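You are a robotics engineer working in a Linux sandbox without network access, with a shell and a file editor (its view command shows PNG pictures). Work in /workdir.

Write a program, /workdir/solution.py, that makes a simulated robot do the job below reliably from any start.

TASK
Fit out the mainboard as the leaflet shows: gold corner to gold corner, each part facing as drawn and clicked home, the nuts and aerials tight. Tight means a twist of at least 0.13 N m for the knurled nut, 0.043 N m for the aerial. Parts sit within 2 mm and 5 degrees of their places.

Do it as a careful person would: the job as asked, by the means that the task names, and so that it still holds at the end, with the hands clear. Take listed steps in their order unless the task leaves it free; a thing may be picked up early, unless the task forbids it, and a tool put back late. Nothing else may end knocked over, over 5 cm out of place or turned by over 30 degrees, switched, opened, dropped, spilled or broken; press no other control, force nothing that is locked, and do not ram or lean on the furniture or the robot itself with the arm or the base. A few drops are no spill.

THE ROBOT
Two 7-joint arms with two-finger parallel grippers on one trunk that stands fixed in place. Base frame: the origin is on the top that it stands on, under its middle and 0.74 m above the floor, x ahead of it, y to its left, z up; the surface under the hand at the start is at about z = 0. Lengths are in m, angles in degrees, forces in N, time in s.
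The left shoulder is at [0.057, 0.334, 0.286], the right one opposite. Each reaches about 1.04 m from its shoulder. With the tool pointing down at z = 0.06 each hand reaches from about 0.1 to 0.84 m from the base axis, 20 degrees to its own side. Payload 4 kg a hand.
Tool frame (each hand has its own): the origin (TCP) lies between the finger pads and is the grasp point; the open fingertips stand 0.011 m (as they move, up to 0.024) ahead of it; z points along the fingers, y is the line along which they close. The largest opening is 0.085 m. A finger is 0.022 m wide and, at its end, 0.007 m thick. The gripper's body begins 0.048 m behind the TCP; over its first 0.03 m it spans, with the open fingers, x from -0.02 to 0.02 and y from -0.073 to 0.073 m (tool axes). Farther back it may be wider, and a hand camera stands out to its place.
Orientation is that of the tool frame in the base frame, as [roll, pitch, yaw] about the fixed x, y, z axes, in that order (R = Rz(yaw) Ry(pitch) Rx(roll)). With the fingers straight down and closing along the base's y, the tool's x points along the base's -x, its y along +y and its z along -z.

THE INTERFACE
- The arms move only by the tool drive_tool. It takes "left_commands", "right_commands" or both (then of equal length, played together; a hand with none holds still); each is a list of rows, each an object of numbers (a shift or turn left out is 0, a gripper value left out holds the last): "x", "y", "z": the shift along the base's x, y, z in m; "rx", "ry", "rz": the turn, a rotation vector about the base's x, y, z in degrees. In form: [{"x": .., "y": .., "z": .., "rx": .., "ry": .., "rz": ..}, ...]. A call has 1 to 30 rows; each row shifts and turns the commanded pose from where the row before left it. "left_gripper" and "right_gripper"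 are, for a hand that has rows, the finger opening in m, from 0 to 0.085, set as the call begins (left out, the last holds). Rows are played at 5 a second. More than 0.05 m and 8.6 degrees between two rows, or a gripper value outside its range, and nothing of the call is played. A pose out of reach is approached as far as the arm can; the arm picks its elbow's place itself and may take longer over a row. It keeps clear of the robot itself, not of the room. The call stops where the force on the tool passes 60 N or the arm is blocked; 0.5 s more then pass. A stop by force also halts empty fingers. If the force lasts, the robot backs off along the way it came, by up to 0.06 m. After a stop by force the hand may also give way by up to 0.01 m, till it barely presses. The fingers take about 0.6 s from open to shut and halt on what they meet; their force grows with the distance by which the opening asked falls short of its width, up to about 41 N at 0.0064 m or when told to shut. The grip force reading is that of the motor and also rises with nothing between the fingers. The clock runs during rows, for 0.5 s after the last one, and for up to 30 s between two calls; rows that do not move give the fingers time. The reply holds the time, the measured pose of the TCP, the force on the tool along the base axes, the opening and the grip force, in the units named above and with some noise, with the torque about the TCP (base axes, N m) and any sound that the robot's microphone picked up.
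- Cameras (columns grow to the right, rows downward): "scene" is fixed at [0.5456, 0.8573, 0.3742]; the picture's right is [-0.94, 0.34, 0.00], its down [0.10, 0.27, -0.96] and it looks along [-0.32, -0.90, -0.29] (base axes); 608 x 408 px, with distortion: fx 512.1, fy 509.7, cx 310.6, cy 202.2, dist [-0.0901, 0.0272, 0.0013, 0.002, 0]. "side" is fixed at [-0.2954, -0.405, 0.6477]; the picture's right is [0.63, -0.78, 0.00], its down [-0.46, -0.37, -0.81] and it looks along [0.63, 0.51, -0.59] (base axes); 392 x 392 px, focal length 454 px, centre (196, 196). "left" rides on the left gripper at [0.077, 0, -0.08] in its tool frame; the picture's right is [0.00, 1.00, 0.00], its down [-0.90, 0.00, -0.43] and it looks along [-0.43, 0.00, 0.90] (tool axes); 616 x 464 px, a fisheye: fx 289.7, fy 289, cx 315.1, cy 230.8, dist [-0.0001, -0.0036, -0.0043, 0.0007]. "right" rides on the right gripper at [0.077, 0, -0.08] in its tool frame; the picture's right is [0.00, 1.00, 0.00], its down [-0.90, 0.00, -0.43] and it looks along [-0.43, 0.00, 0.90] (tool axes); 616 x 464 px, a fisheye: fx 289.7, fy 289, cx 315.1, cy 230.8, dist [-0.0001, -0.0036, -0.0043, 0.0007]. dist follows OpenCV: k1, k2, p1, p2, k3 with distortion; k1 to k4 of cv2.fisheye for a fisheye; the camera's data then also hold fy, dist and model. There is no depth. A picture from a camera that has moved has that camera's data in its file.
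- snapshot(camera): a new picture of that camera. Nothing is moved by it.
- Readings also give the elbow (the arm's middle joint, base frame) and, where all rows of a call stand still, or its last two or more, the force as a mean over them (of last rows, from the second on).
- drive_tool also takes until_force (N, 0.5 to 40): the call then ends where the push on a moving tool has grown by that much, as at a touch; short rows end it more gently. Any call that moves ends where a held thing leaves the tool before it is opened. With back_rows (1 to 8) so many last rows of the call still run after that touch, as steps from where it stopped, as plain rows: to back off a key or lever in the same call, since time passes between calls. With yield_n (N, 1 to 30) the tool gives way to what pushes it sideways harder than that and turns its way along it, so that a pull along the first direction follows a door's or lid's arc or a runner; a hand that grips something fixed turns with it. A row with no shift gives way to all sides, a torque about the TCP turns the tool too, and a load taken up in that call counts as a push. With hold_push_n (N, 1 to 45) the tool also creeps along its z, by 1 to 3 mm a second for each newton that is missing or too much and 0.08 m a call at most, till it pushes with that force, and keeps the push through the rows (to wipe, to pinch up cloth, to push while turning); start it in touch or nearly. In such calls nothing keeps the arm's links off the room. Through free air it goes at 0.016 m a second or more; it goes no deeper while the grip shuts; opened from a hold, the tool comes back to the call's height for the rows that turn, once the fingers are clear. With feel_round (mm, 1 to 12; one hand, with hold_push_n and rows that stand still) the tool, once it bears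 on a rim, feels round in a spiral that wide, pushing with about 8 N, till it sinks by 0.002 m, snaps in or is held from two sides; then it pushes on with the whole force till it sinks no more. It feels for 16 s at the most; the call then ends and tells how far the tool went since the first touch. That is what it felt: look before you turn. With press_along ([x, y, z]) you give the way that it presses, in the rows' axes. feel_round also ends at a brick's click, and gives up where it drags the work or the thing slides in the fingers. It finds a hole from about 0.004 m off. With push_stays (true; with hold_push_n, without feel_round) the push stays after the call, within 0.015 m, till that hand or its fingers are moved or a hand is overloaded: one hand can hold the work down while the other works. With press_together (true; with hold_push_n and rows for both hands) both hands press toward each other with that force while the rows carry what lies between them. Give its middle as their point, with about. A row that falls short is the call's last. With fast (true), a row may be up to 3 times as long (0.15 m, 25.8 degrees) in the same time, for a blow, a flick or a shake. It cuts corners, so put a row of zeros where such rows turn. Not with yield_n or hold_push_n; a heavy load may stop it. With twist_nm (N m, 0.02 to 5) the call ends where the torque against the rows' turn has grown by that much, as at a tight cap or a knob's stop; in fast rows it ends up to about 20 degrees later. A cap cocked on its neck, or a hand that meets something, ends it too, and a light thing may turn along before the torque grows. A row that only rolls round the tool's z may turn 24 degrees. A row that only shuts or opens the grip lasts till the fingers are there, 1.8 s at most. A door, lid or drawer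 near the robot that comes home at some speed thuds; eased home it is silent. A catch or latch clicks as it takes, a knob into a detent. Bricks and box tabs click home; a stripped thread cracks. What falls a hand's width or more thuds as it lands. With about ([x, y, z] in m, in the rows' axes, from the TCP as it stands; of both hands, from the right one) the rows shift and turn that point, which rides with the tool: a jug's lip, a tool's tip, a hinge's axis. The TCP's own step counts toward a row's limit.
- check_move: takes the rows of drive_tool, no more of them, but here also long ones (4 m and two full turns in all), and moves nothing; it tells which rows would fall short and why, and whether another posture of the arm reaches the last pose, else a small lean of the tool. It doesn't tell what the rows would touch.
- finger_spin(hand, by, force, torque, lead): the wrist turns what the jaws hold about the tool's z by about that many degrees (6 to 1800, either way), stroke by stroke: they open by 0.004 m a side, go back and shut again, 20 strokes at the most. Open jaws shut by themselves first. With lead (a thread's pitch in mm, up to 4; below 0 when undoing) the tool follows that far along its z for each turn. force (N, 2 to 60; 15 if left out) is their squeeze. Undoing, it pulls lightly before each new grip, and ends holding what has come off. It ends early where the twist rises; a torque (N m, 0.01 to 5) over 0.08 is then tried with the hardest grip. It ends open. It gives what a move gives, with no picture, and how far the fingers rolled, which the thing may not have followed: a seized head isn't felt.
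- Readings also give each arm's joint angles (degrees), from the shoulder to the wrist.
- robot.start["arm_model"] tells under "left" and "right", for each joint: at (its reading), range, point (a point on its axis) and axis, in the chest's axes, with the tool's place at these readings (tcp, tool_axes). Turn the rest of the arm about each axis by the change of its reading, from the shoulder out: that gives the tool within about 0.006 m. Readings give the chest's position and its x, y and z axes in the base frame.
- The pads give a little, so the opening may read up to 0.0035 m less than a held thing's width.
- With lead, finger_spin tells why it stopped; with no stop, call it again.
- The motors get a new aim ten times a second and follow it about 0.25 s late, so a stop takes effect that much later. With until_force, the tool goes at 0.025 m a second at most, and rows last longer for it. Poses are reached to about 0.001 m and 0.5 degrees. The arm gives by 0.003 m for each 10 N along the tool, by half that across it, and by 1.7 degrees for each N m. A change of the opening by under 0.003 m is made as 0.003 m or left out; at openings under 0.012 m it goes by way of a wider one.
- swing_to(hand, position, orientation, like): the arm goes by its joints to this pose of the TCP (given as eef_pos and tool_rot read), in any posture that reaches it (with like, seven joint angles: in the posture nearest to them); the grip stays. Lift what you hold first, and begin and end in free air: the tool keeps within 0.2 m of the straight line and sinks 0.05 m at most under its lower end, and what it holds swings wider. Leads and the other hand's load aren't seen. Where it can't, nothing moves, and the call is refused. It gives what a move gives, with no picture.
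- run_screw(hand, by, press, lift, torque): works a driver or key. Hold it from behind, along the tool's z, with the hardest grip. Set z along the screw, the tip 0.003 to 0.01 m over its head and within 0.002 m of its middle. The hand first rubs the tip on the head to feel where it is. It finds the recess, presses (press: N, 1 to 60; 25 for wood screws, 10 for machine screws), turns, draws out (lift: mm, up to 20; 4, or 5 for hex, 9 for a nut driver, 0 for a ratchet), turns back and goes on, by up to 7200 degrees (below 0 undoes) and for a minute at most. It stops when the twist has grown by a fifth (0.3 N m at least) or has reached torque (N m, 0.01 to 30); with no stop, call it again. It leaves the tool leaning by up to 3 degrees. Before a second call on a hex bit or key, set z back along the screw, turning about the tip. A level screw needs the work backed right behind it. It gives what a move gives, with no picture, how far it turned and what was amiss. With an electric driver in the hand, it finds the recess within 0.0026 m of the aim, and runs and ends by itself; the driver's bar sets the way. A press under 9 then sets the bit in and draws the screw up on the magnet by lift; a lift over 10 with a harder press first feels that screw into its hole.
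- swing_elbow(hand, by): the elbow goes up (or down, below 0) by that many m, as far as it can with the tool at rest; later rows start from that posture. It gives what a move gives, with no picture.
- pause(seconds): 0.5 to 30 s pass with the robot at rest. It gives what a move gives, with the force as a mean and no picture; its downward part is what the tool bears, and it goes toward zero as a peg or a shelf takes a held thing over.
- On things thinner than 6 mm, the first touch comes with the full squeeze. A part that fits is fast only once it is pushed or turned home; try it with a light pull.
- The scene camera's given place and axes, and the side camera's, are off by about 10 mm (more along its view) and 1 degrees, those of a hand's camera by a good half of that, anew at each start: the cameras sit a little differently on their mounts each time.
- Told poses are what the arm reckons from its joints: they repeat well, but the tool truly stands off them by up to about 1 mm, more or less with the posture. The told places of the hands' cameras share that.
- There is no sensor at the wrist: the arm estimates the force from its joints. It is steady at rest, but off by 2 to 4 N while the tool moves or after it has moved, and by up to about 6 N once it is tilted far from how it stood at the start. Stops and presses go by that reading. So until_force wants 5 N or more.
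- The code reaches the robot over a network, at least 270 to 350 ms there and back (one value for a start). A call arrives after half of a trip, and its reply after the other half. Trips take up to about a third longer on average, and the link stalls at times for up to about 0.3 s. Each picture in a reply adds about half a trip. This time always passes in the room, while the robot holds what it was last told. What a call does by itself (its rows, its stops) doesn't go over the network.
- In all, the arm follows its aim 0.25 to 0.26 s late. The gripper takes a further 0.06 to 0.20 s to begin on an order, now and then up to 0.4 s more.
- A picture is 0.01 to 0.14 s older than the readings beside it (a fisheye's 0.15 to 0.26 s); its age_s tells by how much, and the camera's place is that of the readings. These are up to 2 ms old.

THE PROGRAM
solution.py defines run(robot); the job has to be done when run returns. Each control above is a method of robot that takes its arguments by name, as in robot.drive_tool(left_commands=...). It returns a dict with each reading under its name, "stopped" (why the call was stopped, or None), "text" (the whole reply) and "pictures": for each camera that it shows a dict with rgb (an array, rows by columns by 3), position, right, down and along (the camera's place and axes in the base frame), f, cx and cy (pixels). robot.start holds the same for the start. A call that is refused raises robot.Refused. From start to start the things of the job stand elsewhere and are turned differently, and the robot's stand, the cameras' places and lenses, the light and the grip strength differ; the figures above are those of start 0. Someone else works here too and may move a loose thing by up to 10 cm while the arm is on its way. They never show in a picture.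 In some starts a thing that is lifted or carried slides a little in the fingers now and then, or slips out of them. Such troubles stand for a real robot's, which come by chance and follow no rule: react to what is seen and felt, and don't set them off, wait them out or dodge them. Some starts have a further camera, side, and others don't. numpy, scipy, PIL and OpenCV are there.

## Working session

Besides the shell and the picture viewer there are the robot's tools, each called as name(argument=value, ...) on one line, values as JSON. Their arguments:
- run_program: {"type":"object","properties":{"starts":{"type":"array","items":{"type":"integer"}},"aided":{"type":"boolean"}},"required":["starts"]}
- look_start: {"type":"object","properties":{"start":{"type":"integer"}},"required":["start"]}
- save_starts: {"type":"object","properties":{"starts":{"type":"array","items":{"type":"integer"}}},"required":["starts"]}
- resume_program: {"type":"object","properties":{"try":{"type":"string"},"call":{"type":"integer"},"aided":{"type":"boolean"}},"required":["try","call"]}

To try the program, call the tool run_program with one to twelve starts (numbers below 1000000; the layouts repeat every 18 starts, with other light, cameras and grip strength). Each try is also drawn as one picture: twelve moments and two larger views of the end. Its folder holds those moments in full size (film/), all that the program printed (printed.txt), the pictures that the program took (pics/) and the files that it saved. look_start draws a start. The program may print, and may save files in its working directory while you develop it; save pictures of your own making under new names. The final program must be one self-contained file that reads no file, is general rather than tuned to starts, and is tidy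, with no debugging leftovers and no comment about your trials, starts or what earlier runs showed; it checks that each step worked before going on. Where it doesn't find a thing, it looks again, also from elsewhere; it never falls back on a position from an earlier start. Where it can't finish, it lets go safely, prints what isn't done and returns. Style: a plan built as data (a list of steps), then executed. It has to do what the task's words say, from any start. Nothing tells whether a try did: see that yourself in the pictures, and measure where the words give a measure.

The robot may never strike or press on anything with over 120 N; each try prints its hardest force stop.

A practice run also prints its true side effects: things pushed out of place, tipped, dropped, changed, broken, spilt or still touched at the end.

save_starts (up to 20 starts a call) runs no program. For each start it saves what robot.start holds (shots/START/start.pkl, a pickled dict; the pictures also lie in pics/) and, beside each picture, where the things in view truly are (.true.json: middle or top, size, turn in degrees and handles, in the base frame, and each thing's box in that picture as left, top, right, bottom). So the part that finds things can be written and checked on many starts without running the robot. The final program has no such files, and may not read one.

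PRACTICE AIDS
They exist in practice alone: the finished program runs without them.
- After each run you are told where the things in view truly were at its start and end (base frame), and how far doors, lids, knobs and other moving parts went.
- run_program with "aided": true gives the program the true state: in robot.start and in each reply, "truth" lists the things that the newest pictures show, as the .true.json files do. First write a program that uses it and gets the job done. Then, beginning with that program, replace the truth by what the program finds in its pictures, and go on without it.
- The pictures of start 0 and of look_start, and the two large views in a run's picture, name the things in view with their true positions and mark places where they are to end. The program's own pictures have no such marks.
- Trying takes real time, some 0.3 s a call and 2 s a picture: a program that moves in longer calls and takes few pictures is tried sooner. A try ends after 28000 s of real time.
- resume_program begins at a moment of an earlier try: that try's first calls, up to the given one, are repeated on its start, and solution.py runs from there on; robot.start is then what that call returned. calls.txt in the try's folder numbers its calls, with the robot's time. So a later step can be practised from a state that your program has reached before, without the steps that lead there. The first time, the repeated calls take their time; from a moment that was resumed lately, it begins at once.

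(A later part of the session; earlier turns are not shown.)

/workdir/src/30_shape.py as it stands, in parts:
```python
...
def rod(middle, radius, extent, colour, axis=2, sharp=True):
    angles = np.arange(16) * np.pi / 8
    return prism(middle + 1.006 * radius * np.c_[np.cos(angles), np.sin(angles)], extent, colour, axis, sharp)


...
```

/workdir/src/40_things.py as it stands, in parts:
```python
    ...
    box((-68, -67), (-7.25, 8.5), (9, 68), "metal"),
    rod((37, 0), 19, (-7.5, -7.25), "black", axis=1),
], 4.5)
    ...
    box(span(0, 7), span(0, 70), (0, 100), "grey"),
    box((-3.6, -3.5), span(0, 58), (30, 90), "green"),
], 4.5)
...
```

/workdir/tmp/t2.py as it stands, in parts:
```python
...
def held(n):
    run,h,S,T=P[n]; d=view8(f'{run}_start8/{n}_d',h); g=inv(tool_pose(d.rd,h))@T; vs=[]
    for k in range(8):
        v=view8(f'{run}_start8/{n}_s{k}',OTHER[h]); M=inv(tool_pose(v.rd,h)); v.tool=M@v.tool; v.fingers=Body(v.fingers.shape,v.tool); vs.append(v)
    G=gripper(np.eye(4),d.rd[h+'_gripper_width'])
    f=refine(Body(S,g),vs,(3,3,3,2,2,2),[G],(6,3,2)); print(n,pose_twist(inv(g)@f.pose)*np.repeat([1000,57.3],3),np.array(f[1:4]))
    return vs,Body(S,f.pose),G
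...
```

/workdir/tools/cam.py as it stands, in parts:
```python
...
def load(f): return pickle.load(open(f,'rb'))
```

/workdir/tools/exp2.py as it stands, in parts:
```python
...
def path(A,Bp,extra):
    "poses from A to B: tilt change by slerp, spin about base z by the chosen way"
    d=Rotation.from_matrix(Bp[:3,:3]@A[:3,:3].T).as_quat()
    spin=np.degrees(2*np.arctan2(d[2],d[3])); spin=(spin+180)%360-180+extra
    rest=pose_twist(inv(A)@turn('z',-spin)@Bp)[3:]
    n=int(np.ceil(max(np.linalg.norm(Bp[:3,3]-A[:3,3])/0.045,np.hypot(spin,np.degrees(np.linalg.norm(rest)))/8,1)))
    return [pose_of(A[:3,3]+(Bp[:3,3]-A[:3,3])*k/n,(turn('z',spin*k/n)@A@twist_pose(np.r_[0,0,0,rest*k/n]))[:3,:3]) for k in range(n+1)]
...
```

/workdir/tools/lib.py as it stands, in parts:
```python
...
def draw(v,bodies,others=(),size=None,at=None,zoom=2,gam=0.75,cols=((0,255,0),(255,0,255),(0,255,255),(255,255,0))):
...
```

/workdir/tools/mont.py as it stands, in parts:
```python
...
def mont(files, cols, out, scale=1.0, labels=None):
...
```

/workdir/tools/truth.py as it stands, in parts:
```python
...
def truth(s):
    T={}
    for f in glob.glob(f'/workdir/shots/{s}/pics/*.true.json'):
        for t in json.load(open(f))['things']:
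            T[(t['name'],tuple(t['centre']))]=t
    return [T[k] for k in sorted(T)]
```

```bash
cd /workdir; cat tools/exp.py tools/exp2.py tools/mont.py tools/pk.py tools/truth.py; cat tmp/e3.py; ls runs; ls shots/0 shots/0/pics
```

```text
import pickle
np.set_printoptions(precision=2,suppress=True,linewidth=170)
MOUNT0=pose_of([0.077,0,-0.0795],Rotation.from_euler('xyz',[-25.5,0,90],degrees=True).as_matrix())
class X:
    def __init__(s,robot):
        s.r=robot; s.last=robot.start
        s.ch={h:Chain(robot.start,h) for h in HANDS} if 'arm_model' in robot.start else None
    def pose(s,h): return tool_pose(s.last,h)
    def show(s,h,tag='',ref=None):
        r=s.last; e=''
        if ref is not None:
            p=s.pose(h); e=f"err {(p[:3,3]-ref[:3,3])*1000} {np.degrees(pose_twist(p@inv(ref))[3:])}"
        print(tag,r['clock'],r[h+'_eef_pos'],e,'F',r[h+'_contact_force'],'w',r[h+'_gripper_width'],r[h+'_finger_force'],r['stopped'] or '', {k:v for k,v in r.items() if 'sound' in k or 'heard' in k})
    def go(s,h,T,grip=None,step=0.03,frm=None,rest=0,**kw):
        T0=s.pose(h) if frm is None else frm
        d=T[:3,3]-T0[:3,3]; rv=np.degrees(pose_twist(T@inv(T0))[3:])
        n=max(1,int(np.ceil(max(np.linalg.norm(d)/step,np.linalg.norm(rv)/8.0))))
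        row=dict(zip(['x','y','z','rx','ry','rz'],[float(v) for v in np.r_[d,rv]/n]))
        rows=[row]*n+[{'x':0.0}]*rest
        for i in range(0,len(rows),30):
            a={h+'_commands':rows[i:i+30]}
            if grip is not None: a[h+'_gripper']=grip
            s.last=s.r.drive_tool(**a,**kw)
            if s.last['stopped']: break
        return s.last
    def grip(s,h,w):
        s.last=s.r.drive_tool(**{h+'_commands':[{'x':0.0}],h+'_gripper':w}); return s.last
    def swing(s,h,T,then=()):
        now=np.radians(s.last[h+'_joint angles'])
        for c,q in sorted(s.ch[h].postures([T,*then]),key=lambda a:a[0]+0.1*np.abs(a[1]-now).max())[:3]:
            try:
                s.last=s.r.swing_to(hand=h,position=[float(v) for v in T[:3,3]],orientation=[float(v) for v in Rotation.from_matrix(T[:3,:3]).as_euler('xyz',degrees=True)],like=[float(v) for v in np.degrees(q)])
                return s.last
            except s.r.Refused as e: print('refused',e)
        raise Exception('no swing')
    def check(s,h,T,n=10):
        T0=s.pose(h); d=T[:3,3]-T0[:3,3]; rv=np.degrees(pose_twist(T@inv(T0))[3:])
        r=s.r.check_move(**{h+'_commands':[dict(zip(['x','y','z','rx','ry','rz'],[float(v) for v in np.r_[d,rv]/n]))]*n}); return r
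    def wait(s,t=0.5): s.last=s.r.pause(seconds=t); return s.last
    def snap(s,c,name):
        s.wait()
        pic=s.r.snapshot(camera=c)['pictures'][c]
        pickle.dump(dict(pic=pic,rd={k:v for k,v in s.last.items() if k!='pictures'}),open(name+'.pkl','wb'))
        return pic
def camlook(target,dist,az,el,roll=0):
    "tool pose whose camera looks at target along azimuth az, dipping el; camera above the tool"
    al=np.array([np.cos(np.radians(az))*np.cos(np.radians(el)),np.sin(np.radians(az))*np.cos(np.radians(el)),-np.sin(np.radians(el))])
    rt=np.array([np.sin(np.radians(az)),-np.cos(np.radians(az)),0])
    C=pose_of(np.array(target)-al*dist,np.c_[rt,np.cross(al,rt),al])@turn('z',roll)
    return C@inv(MOUNT0)
B8=shift(0.317,-0.003)@turn('z',-93.03)@shift_mm(-0.6,-0.15)
def tip(w): return 11+np.sqrt(57.5**2-(w/2-5.7)**2)-44
class Y(X):
    def __init__(s,robot):
        s.r=robot; s.last=robot.start
        st=pickle.load(open('/workdir/shots/8/start.pkl','rb')) if 'arm_model' not in robot.start else robot.start
        s.ch={h:Chain(st,h) for h in HANDS}
        if 'left_eef_pos' not in s.last: s.wait()
    def park(s,h):
        sg=1 if h=='left' else -1
        P=shift(0.35,0.33*sg,0.33)@turn('z',60*sg)@DOWN
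        if apart(s.pose(h),P)[0]>0.02: s.swing(h,P)
    def rel(s,h,d,n=1,rest=0,**kw):
        s.last=s.r.drive_tool(**{h+'_commands':[dict(x=d[0]/n/1000,y=d[1]/n/1000,z=d[2]/n/1000)]*n+[dict(x=0.0)]*rest},**kw); return s.last
    def say(s,h,tag,ref=None):
        r=s.last; e=''
        if ref is not None:
            p=s.pose(h); e=f"err {(p[:3,3]-ref[:3,3])*1000} {np.degrees(pose_twist(p@inv(ref))[3:])}"
        t=[l.replace("the force on the tool changed by as much as was asked; the commanded pose now lies on the row's line, as far along as the tool got","UF") for l in r["text"].split("\n") if not l.startswith(("left_","right_","chest","clock","truth")) and "joints allow" not in l]
        print(tag,r['clock'],e,'F',r[h+'_contact_force'],'M',r[h+'_moment'],'w',r[h+'_gripper_width'],' | '.join(t)[:400])
    def choose(s,h,P,T,gs):
        best=None
        for g in gs:
            a=s.ch[h].postures([raised(P@g,0.1),P@g]); b=s.ch[h].postures([raised(T@g,0.1),T@g])
            if a and b and (best is None or a[0][0]+b[0][0]<best[0]): best=(a[0][0]+b[0][0],g)
        return best[1]
    def pick(s,h,G,w,n):
        s.park(OTHER[h]); U=raised(G,0.2-G[2,3])
        s.swing(h,U,[G]); s.grip(h,w); s.go(h,raised(G,0.03),rest=2); s.go(h,G,step=0.01,rest=2,until_force=8); s.say(h,n+' at',G)
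        s.grip(h,0.0); s.say(h,'shut',G); G=s.pose(h); s.rel(h,[0,0,30],6); s.go(h,U); return G
    def over(s,h,G,n,hover=0.025):
        s.swing(h,raised(G,0.21-G[2,3]),[G]); H=raised(G,hover); s.go(h,H,rest=2)
        for _ in range(3):
            if np.linalg.norm((s.pose(h)[:3,3]-H[:3,3])[:2])<0.0004: break
            s.go(h,H,rest=2)
        s.say(h,n+' over',H); s.snap(h,n+'_over')
    def push(s,h,G,n,hover=25,f=25):
        s.rel(h,[0,0,-hover-4],15,until_force=6); s.say(h,'touch',G); s.snap(h,n+'_touch')
        s.rel(h,[0,0,0],10,hold_push_n=f); s.say(h,'push',G); s.snap(h,n+'_push')
    def leave(s,h,G,n,w):
        s.grip(h,w); s.say(h,'open',G); s.rel(h,[0,0,40],4); s.snap(h,n+'_left'); s.rel(h,[0,0,80],3)
def top(z,yaws,x=0,y=0): return [shift_mm(x,y,z)@turn('z',a)@DOWN for a in yaws]
def path(A,Bp,extra):
    "poses from A to B: tilt change by slerp, spin about base z by the chosen way"
    d=Rotation.from_matrix(Bp[:3,:3]@A[:3,:3].T).as_quat()
    spin=np.degrees(2*np.arctan2(d[2],d[3])); spin=(spin+180)%360-180+extra
    rest=pose_twist(inv(A)@turn('z',-spin)@Bp)[3:]
    n=int(np.ceil(max(np.linalg.norm(Bp[:3,3]-A[:3,3])/0.045,np.hypot(spin,np.degrees(np.linalg.norm(rest)))/8,1)))
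    return [pose_of(A[:3,3]+(Bp[:3,3]-A[:3,3])*k/n,(turn('z',spin*k/n)@A@twist_pose(np.r_[0,0,0,rest*k/n]))[:3,:3]) for k in range(n+1)]
def rows_of(P):
    return [dict(zip(['x','y','z','rx','ry','rz'],[float(v) for v in np.r_[b[:3,3]-a[:3,3],np.degrees(pose_twist(b@inv(a))[3:])]])) for a,b in zip(P,P[1:])]
def travel(s,h,T,then=()):
    best=[]
    for extra in (0,360,-360):
        P=path(s.pose(h),T,extra)
        if len(P)>48: continue
        q=np.radians([s.last[h+'_joint angles']]); 
        for p in P[1:]: q,ok=s.ch[h].solve(p,q,4)
        best.append((s.ch[h].strain(q)[0]+0.002*len(P),extra,P,q))
    c,extra,P,q=min(best,key=lambda a:a[0]); R=rows_of(P)
    ck=s.r.check_move(**{h+'_commands':rows_of(P[::max(1,len(P)//12)])})
    for i in range(0,len(R),30): s.last=s.r.drive_tool(**{h+'_commands':R[i:i+30]})
    print('travel',extra,round(c,2),np.degrees(q[0]).round(),s.last[h+'_joint angles'],np.array(apart(s.pose(h),T))*[1000,1],{k:v for k,v in ck.items() if k!='truth'})
Y.swing=travel
def park(s,h):
    sg=1 if h=='left' else -1
    P=shift(0.33,0.55*sg,0.36)@turn('z',30*sg)@DOWN
    if apart(s.pose(h),P)[0]>0.02: s.go(h,raised(s.pose(h),0.33-s.pose(h)[2,3])); s.swing(h,P)
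Y.park=park
_p=print
def travel_quiet(s,h,T,then=()):
    globals()['print']=lambda *a,**k:None
    try: travel(s,h,T)
    finally: globals()['print']=_p
Y.swing=travel_quiet
def say(s,h,tag,ref=None):
    r=s.last; e=''
    if ref is not None: e=f"{((s.pose(h)[:3,3]-ref[:3,3])*1000).round(1)}"
    t=[l[:150].replace("the force on the tool changed by as much as was asked; the commanded pose now lies on the row","UF") for l in r["text"].split("\n") if not l.startswith(("left_","right_","chest","clock","truth")) and "joints allow" not in l]
    print(tag,e,'Fz',r[h+'_contact_force'][2],'w',r[h+'_gripper_width'],r[h+'_finger_force'],'|'.join(t))
Y.say=say
import sys, cv2, numpy as np
def mont(files, cols, out, scale=1.0, labels=None):
    ims=[cv2.imread(f) if isinstance(f,str) else f for f in files]
    ims=[cv2.resize(i,None,fx=scale,fy=scale,interpolation=cv2.INTER_CUBIC if scale>1 else cv2.INTER_AREA) for i in ims]
    h=max(i.shape[0] for i in ims); w=max(i.shape[1] for i in ims)
    rows=(len(ims)+cols-1)//cols
    M=np.zeros((rows*h,cols*w,3),np.uint8)
    for k,i in enumerate(ims):
        if i.ndim==2: i=cv2.cvtColor(i,cv2.COLOR_GRAY2BGR)
        i=i.copy()
        if labels: cv2.putText(i,str(labels[k]),(4,16),0,0.55,(0,255,255),2)
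        M[k//cols*h:k//cols*h+i.shape[0],k%cols*w:k%cols*w+i.shape[1]]=i
    cv2.imwrite(out,M)
if __name__=='__main__':
    mont(sys.argv[4:],int(sys.argv[1]),sys.argv[2],float(sys.argv[3]))
import sys,pickle,cv2,numpy as np
sys.path.insert(0,'/workdir/tools')
from mont import mont
"usage: pk.py run cols scale crop(x0,y0,x1,y1|-) names..."
run,cols,sc,crop=sys.argv[1:5]
ims=[pickle.load(open(f'{run}/{n}.pkl','rb'))['pic']['rgb'][...,::-1] for n in sys.argv[5:]]
if crop!='-':
    a,b,c,d=map(int,crop.split(',')); ims=[i[b:d,a:c] for i in ims]
ims=[(255*(i/255)**0.75).astype(np.uint8) for i in ims]
mont(ims,int(cols),'/workdir/tmp/m.png',float(sc),sys.argv[5:])
import json,glob
def truth(s):
    T={}
    for f in glob.glob(f'/workdir/shots/{s}/pics/*.true.json'):
        for t in json.load(open(f))['things']:
            T[(t['name'],tuple(t['centre']))]=t
    return [T[k] for k in sorted(T)]
def handover(x,A,gA,gB,wB,n):
    "gA,gB: tool poses in the part frame"
    Bh=OTHER[A]; sg=1 if Bh=='left' else -1
    best=None
    for roll in (0,90,180,270):
        TB=shift(0.36,0,0.30)@turn('x',-45*sg)@turn('z',roll)@DOWN
        TA=TB@inv(gB)@gA
        if TA[1,2]*sg>0.6: best=(TA,TB)
    TA,TB=best
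    x.swing(A,TA); x.go(A,TA,rest=2); x.snap(A,n+'_A0')
    TB=x.pose(A)@inv(gA)@gB
    x.swing(Bh,TB@shift_mm(z=-100)); x.grip(Bh,wB); x.go(Bh,TB@shift_mm(z=-35),rest=2); x.snap(Bh,n+'_B0'); x.snap(A,n+'_A1')
    x.go(Bh,TB,step=0.008,rest=2,until_force=8); x.say(Bh,'meet',TB); x.snap(Bh,n+'_B1'); x.snap(A,n+'_A2')
    x.grip(Bh,0.0); x.say(Bh,'shut',TB); x.say(A,'shutA',TA)
    x.grip(A,x.last[A+'_gripper_width']+0.02); x.say(Bh,'free',TB)
    x.go(A,TA@shift_mm(z=-80)); x.snap(Bh,n+'_B2'); print([t for t in x.r.snapshot(camera=Bh)['truth'] if t['centre'][2]>0.2],x.pose(Bh)@inv(gB))
    x.park(A)
def run(robot):
    x=Y(robot)
    n='nut'
    N=shift(.297,-.18,.010)@turn('z',-120)@turn('y',90)@shift_mm(z=-14)
    gA=inv(N)@shift(*apply(N,[0,0,.0045])[:2],(2+tip(12))/1000)@turn('z',60)@DOWN
    gB=top(17.5+tip(20),(90,))[0]
    x.pick('right',N@gA,.03,n); x.snap('right','nut_e'); handover(x,'right',gA,gB,.032,n)
    h='left'; T=B8@shift_mm(-62,-42,35)
    x.over(h,T@gB@turn('z',0),n,.025); x.rel(h,[0,0,-29],15,until_force=6); x.say(h,'touch',T@gB); x.snap(h,n+'_touch')
    for k in range(3):
        x.last=robot.finger_spin(hand=h,by=1800,force=15,torque=0.18,lead=1.0); x.say(h,'spin',T@gB)
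        if 'twist' in x.last['text']: break
    x.leave(h,T@gB,n,.03)
    n,h,P,T,gs,w,hv,f=('ssd','left',shift(.273,.26,.006)@turn('z',-90),B8@shift_mm(110,40,12),top(102,(90,-90)),.022,30,30)
    g=x.choose(h,P,T,gs)
    G=x.pick(h,P@g,w,n); x.over(h,T@g,n,hv/1000); x.push(h,T@g,n,hv,f); x.leave(h,T@g,n,w)
    x.swing('left',shift(.45,.33,.15)@DOWN); x.snap('left','pow_a'); print([t for t in robot.snapshot(camera='left')['truth'] if 'power' in t['name']])
002_start0
003_start8
004_start8
005_start8
006_start8
007_start8
008_start8
009_start8
010_start8
011_start8
012_start8
013_start8
014_start0
014_start1
014_start10
014_start11
014_start12
014_start2
014_start3
014_start4
014_start5
014_start6
014_start7
014_start9
015_start8
016_start8
shots/0:
pics
start.pkl

shots/0/pics:
000_left.json
000_left.png
000_left.true.json
000_right.json
000_right.png
000_right.true.json
000_scene.json
000_scene.png
000_scene.true.json
000_side.json
000_side.png
000_side.true.json
```

View /workdir/start0/pics/000_scene.png

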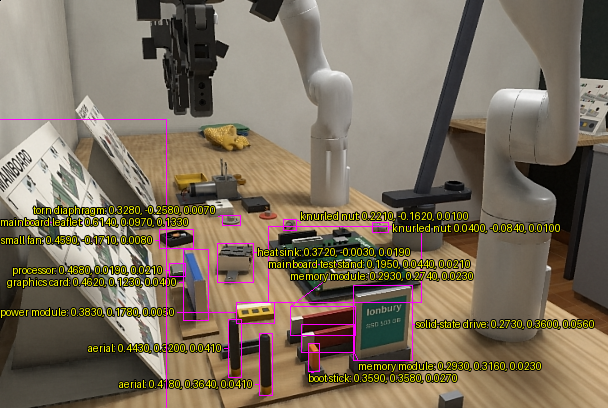

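```bash
cd /workdir; python3 - <<'E'
import re
s=open('src/40_things.py').read()
s=s.replace('''    rod((37, 0), 19, (-7.5, -7.25), "black", axis=1),''','''    rod((37, 14.5), 19.5, (-7.5, -7.25), "black", axis=1),
    rod((37, 14.5), 7, (-7.8, -7.5), "metal", axis=1),''')
s=s.replace('''(30, 90), "green"),''','''(30, 91.5), "teal"),''')
open('src/40_things.py','w').write(s)
s=open('src/30_shape.py').read()
s=s.replace('''    "blue":''','''    "teal": (-0.45, -0.20, -1.00, -0.20, 0.13, -2.0, 0.1),
    "blue":''')
open('src/30_shape.py','w').write(s)
E
python3 tmp/t2.py usb:057:120 aer:057:150 cpu:057:150 sink:057:260 fan:057:200 && echo ok
```

```text
usb [-0.08 -1.77 -0.38 -2.17  0.11  4.03] [0.3  0.24 0.37]
aer [ 0.11  0.22  0.03  0.47 -0.21 -0.87] [0.52 0.46 0.58]
cpu [-0.2   0.16 -0.01 -0.72  0.49  0.23] [0.12 0.21 0.06]
sink [ 1.29 -0.99  0.3   0.1  -2.32  0.09] [0.24 0.2  0.3 ]
fan [-0.11  0.37  0.14 -0.06 -0.27 -0.09] [0.2  0.28 0.14]
ok
```

```bash
cd /workdir; python3 - <<'E'
import sys; sys.path.insert(0,'tools')
from truth import truth
import pickle
T=truth(0)
for t in T: print({k:v for k,v in t.items() if k not in('box',)})
for s in range(18):
    T=truth(s); d=pickle.load(open(f'shots/{s}/start.pkl','rb'))
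    g=lambda n:[ (round(t['centre'][0]*1000),round(t['centre'][1]*1000),round(t.get('turn',t.get('yaw',0)) or 0)) for t in T if n in t['name']]
    print(s,'B',g('stand'),'S',g('sink'),'F',g('fan'),'N',g('nut'),'P',g('power'),'C',g('processor'),'L',g('mainboard leaflet'))
E
```

```text
{'name': 'aerial', 'centre': [0.418, 0.364, 0.041], 'size': [0.012, 0.012, 0.07], 'yaw': -90.0, 'tilt': 0, 'foot_top_z': [0.006, 0.076]}
{'name': 'aerial', 'centre': [0.443, 0.32, 0.041], 'size': [0.012, 0.012, 0.07], 'yaw': -90.0, 'tilt': 0, 'foot_top_z': [0.006, 0.076]}
{'name': 'boot stick', 'centre': [0.359, 0.358, 0.027], 'size': [0.017, 0.008, 0.042], 'yaw': -90.0, 'tilt': 2, 'foot_top_z': [0.006, 0.048]}
{'name': 'graphics card', 'centre': [0.462, 0.123, 0.04], 'size': [0.136, 0.016, 0.068], 'yaw': -90.0, 'tilt': 0, 'foot_top_z': [0.006, 0.074]}
{'name': 'heat sink', 'centre': [0.372, -0.003, 0.019], 'size': [0.054, 0.134, 0.038], 'yaw': 158.0, 'tilt': 0, 'foot_top_z': [0.0, 0.038]}
{'name': 'knurled nut', 'centre': [0.04, -0.084, 0.01], 'size': [0.02, 0.02, 0.028], 'yaw': 131.0, 'tilt': 90, 'foot_top_z': [0.0, 0.02]}
{'name': 'knurled nut', 'centre': [0.221, -0.162, 0.01], 'size': [0.02, 0.02, 0.028], 'yaw': 42.0, 'tilt': 90, 'foot_top_z': [0.0, 0.02]}
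{'name': 'mainboard leaflet', 'centre': [0.614, 0.097, 0.133], 'size': [0.42, 0.193, 0.265], 'yaw': -91.0, 'tilt': 0, 'foot_top_z': [0.0, 0.265]}
{'name': 'mainboard test stand', 'centre': [0.195, 0.044, 0.021], 'size': [0.27, 0.19, 0.043], 'yaw': -91.0, 'tilt': 0, 'foot_top_z': [0.0, 0.043]}
{'name': 'memory module', 'centre': [0.293, 0.274, 0.023], 'size': [0.007, 0.131, 0.034], 'yaw': -90.0, 'tilt': 2, 'foot_top_z': [0.006, 0.04]}
{'name': 'memory module', 'centre': [0.293, 0.316, 0.023], 'size': [0.007, 0.131, 0.034], 'yaw': -90.0, 'tilt': 2, 'foot_top_z': [0.006, 0.04]}
{'name': 'power module', 'centre': [0.383, 0.178, 0.005], 'size': [0.01, 0.051, 0.038], 'yaw': 85.0, 'tilt': 90, 'foot_top_z': [0.0, 0.01]}
{'name': 'processor', 'centre': [0.468, 0.019, 0.021], 'size': [0.04, 0.04, 0.006], 'yaw': -90.0, 'tilt': 0, 'foot_top_z': [0.018, 0.024]}
{'name': 'small fan', 'centre': [0.459, -0.171, 0.008], 'size': [0.05, 0.05, 0.015], 'yaw': 109.0, 'tilt': 0, 'foot_top_z': [0.0, 0.015]}
{'name': 'solid-state drive', 'centre': [0.273, 0.36, 0.056], 'size': [0.007, 0.07, 0.1], 'yaw': -90.0, 'tilt': 0, 'foot_top_z': [0.006, 0.106]}
{'name': 'torn diaphragm', 'centre': [0.328, -0.258, 0.007], 'size': [0.042, 0.042, 0.014], 'yaw': -90.0, 'tilt': 0, 'foot_top_z': [0.0, 0.014]}
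0 B [(195, 44, -91)] S [(372, -3, 158)] F [(459, -171, 109)] N [(40, -84, 131), (221, -162, 42)] P [(383, 178, 85)] C [(468, 19, -90)] L [(614, 97, -91)]
1 B [(254, -70, 19)] S [(203, -264, -93)] F [(465, -193, -23)] N [(401, -308, -97), (457, -303, 119)] P [(482, 242, 90)] C [(468, -131, -90)] L [(622, -60, -90)]
2 B [(307, 47, -95)] S [(387, -200, 35)] F [(118, -189, -114)] N [(145, -22, -100), (189, -144, -148)] P [(520, 354, -93)] C [(468, -31, -90)] L [(615, 33, -91)]
3 B [(303, -60, -91)] S [(87, -155, 169)] F [(283, -252, 71)] N [(159, -7, -84), (442, -216, 119)] P [(344, 267, -107)] C [(470, -133, -95)] L [(622, -59, -89)]
4 B [(275, -5, -92)] S [(283, -242, -93)] F [(410, -218, 126)] N [(144, -201, -44), (492, -283, -165)] P [(487, 341, 119)] C [(468, -81, -90)] L [(615, -17, -90)]
5 B [(186, -9, -102)] S [(233, -217, -92)] F [(427, -281, 106)] N [(338, -107, -126), (368, -223, -92)] P [(490, 305, -64)] C [(418, -81, -90)] L [(562, -10, -91)]
6 B [(330, 124, -89)] S [(311, -73, -94)] F [(435, -90, 99)] N [(130, 178, 70), (203, -32, -95)] P [(140, 117, -180)] C [(468, 69, -90)] L [(618, 135, -90)]
7 B [(235, -3, -172)] S [(403, -195, -66)] F [(483, -95, -84)] N [(70, -191, 47), (289, -162, -42)] P [(150, 206, -106)] C [(468, -31, -90)] L [(622, 40, -90)]
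8 B [(317, -3, -93)] S [(391, -252, -5)] F [(121, -50, -122)] N [(117, -172, -152), (297, -180, 60)] P [(411, 343, 158)] C [(468, -81, -90)] L [(615, -23, -91)]
9 B [(260, 9, 163)] S [(57, -152, -177)] F [(379, -183, 172)] N [(309, -189, -122), (482, -127, -101)] P [(385, 370, -50)] C [(468, -31, -90)] L [(620, 75, -90)]
10 B [(229, -55, -112)] S [(224, -288, -120)] F [(443, -256, 128)] N [(349, -351, -139), (354, -264, -163)] P [(138, 202, -13)] C [(468, -131, -90)] L [(614, -59, -89)]
11 B [(236, 80, -169)] S [(327, -130, 18)] F [(438, -176, 60)] N [(227, -228, 153), (244, -127, 90)] P [(289, 355, -52)] C [(468, -31, -90)] L [(615, -54, -90)]
12 B [(274, -111, -93)] S [(294, -329, -110)] F [(118, -44, 42)] N [(40, -251, 83), (88, -223, 169)] P [(216, 208, -67)] C [(418, -181, -90)] L [(561, -107, -90)]
13 B [(324, 40, -87)] S [(134, -133, -12)] F [(133, 33, -121)] N [(293, -254, -8), (488, -221, -81)] P [(152, 147, -130)] C [(469, -34, -91)] L [(621, 103, -90)]
14 B [(319, -58, -89)] S [(288, -258, -94)] F [(402, -358, -61)] N [(157, -265, -172), (181, -207, 9)] P [(535, 251, -21)] C [(468, -131, -90)] L [(617, -78, -88)]
15 B [(249, 38, 5)] S [(111, -166, -55)] F [(453, -204, 136)] N [(244, -112, -159), (364, -105, 58)] P [(566, 320, -96)] C [(468, -31, -90)] L [(615, 25, -93)]
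16 B [(318, 39, -91)] S [(202, -166, -113)] F [(389, -197, 161)] N [(151, -254, 180), (159, -83, -170)] P [(567, 365, -176)] C [(468, -31, -90)] L [(607, -9, -90)]
17 B [(260, 95, -89)] S [(210, -150, -79)] F [(410, -104, 83)] N [(130, 82, 39), (320, -137, 130)] P [(400, 449, -109)] C [(418, 19, -90)] L [(571, 135, -89)]
```

View /workdir/tmp/m.png

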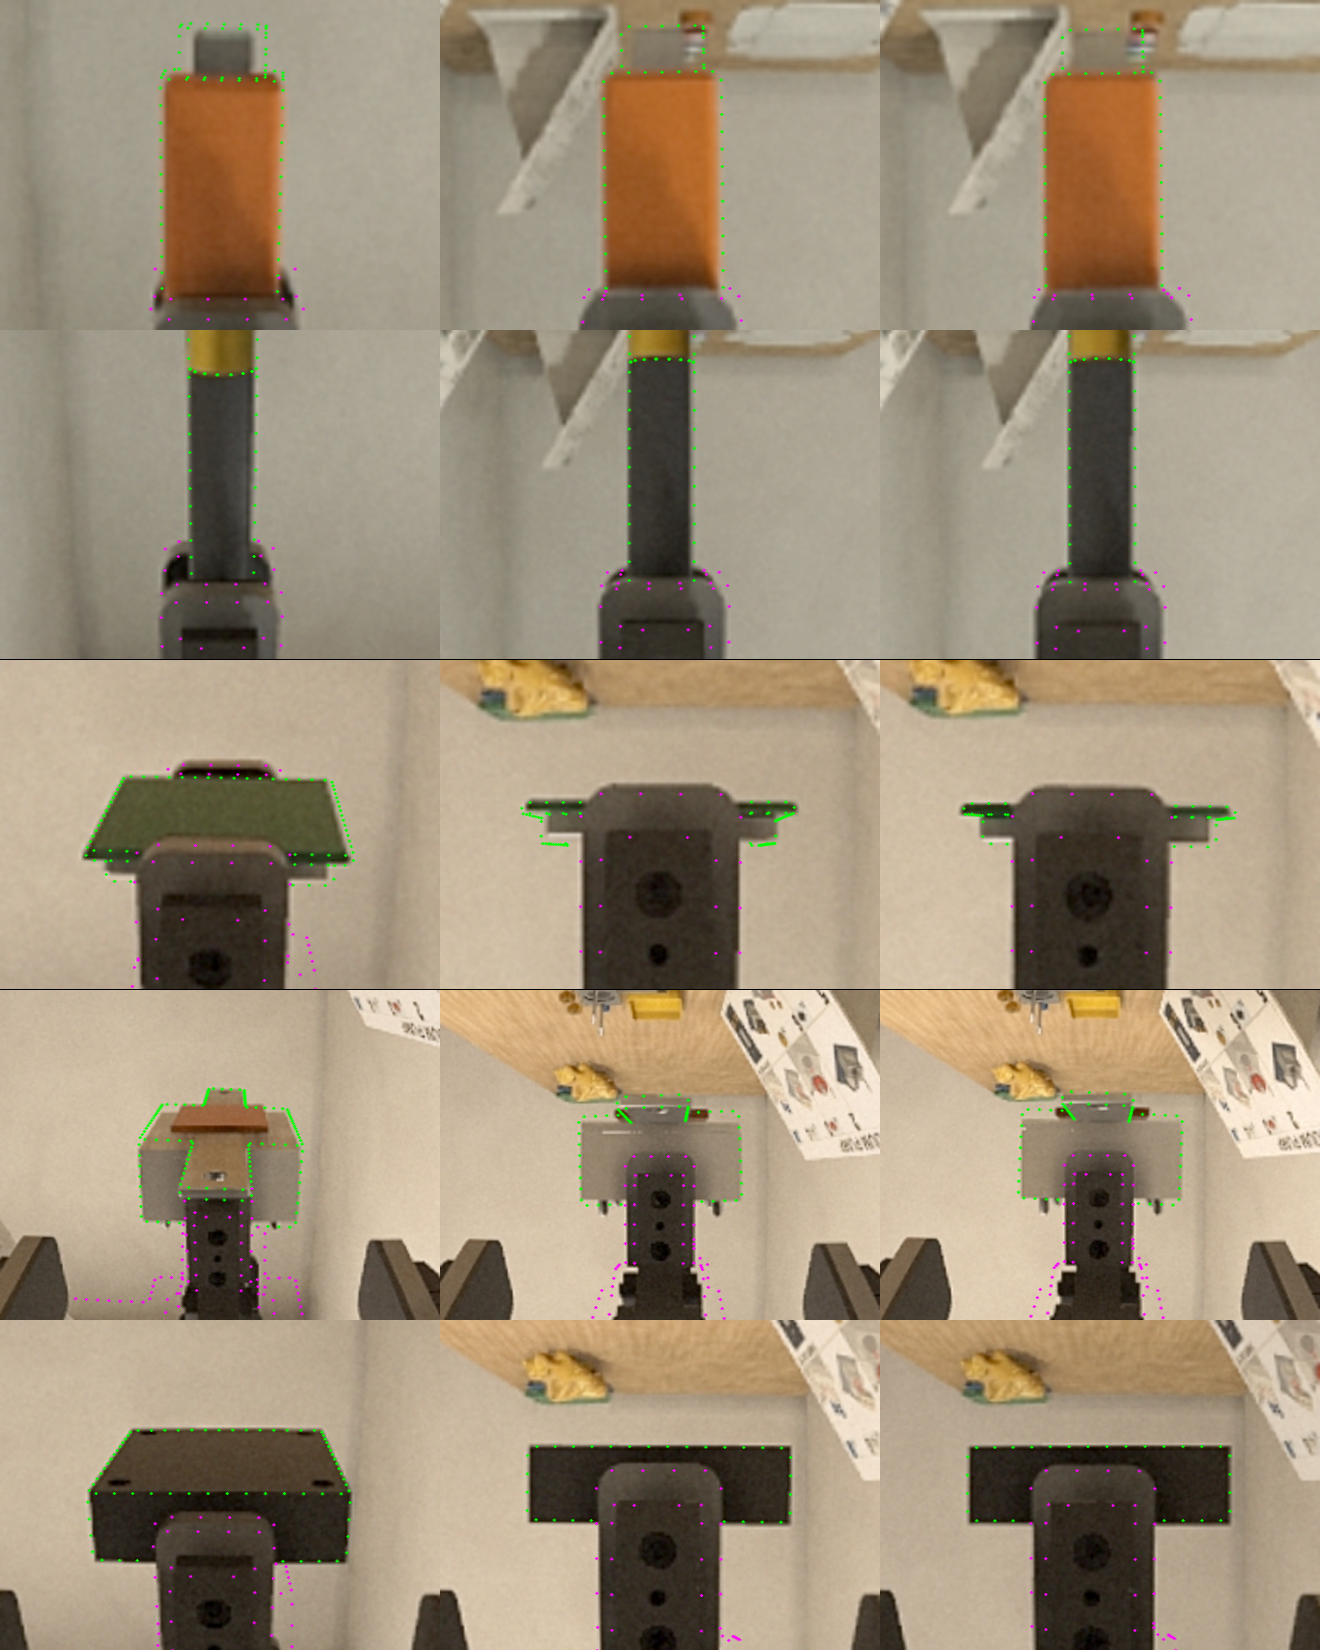

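```bash
cd /workdir; python3 - <<'E'
import pickle,numpy as np
for s in (0,1,5,12):
    d=pickle.load(open(f'shots/{s}/start.pkl','rb'))
    print(s,d['left_eef_pos'],d['left_tool_rot'],d['right_eef_pos'],d['right_tool_rot'],d['left_joint angles'],d['right_joint angles'])
print(d['arm_model']['left']['range'],d['arm_model']['right']['range']); print(np.round(d['arm_model']['left']['point'],3).tolist(), np.round(d['arm_model']['left']['axis'],2).tolist()); print(d.keys())
E
cat > tmp/t3.py <<'E'
exec(open('/workdir/tmp/t2.py').read().split("if __name__")[0])
vs,b,G=held('sink')
mont([draw(vs[k],[b],[G],size=(220,150),zoom=2) for k in (1,2,3,4,6,5)],3,'tmp/m.png')
E
python3 tmp/t3.py
```

```text
0 [0.4662, 0.2794, 0.3229] [179.9, 0.0, -180.0] [0.4457, -0.1132, 0.2807] [180.0, 0.0, -180.0] [-35.0, 25.0, -63.4, 86.0, 22.5, 82.8, 150.9] [5.3, 23.6, -35.3, 86.4, 13.9, 74.5, 137.9]
1 [0.4525, 0.0804, 0.3528] [180.0, 0.0, -180.0] [0.4624, -0.2857, 0.3123] [180.0, 0.1, 180.0] [20.2, 22.4, -19.2, 71.3, 7.2, 87.5, 141.6] [-42.0, 35.6, -83.4, 88.3, 35.4, 87.5, 138.4]
5 [0.4239, 0.1765, 0.3279] [-180.0, 0.0, -180.0] [0.4385, -0.1386, 0.2807] [180.0, 0.0, -180.0] [1.6, 13.8, -27.1, 88.4, 6.3, 79.3, 150.8] [0.5, 21.4, -37.0, 89.8, 13.2, 73.3, 140.6]
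12 [0.4333, 0.154, 0.305] [-180.0, -0.1, -179.9] [0.4787, -0.2579, 0.2855] [180.0, 0.0, -180.0] [-0.9, 18.5, -35.7, 88.4, 11.0, 76.7, 144.0] [-33.2, 33.0, -70.6, 88.6, 31.4, 80.8, 140.4]
[[-175.0, 175.0], [-126.0, 126.0], [-175.0, 175.0], [2.0, 145.0], [-175.0, 175.0], [-117.0, 117.0], [-175.0, 175.0]] [[-175.0, 175.0], [-126.0, 126.0], [-175.0, 175.0], [2.0, 145.0], [-175.0, 175.0], [-117.0, 117.0], [-175.0, 175.0]]
[[0.06, 0.33, -0.128], [0.06, 0.335, 0.0], [0.126, 0.343, 0.2], [0.19, 0.339, 0.4], [0.35, 0.214, 0.353], [0.434, 0.154, 0.329], [0.434, 0.154, 0.161]] [[0.0, 0.0, -1.0], [-0.02, 1.0, 0.0], [0.32, 0.01, 0.95], [0.54, 0.82, -0.19], [0.79, -0.57, -0.23], [0.59, 0.81, 0.0], [-0.0, 0.0, -1.0]]
dict_keys(['stopped', 'text', 'clock', 'left_eef_pos', 'left_tool_rot', 'left_contact_force', 'left_moment', 'left_gripper_width', 'left_finger_force', 'left_joint angles', 'left_elbow', 'right_eef_pos', 'right_tool_rot', 'right_contact_force', 'right_moment', 'right_gripper_width', 'right_finger_force', 'right_joint angles', 'right_elbow', 'chest position', 'chest axes', 'pictures', 'arm_model'])
sink [ 1.29 -0.99  0.29  0.1  -2.33  0.08] [0.23 0.19 0.27]
```

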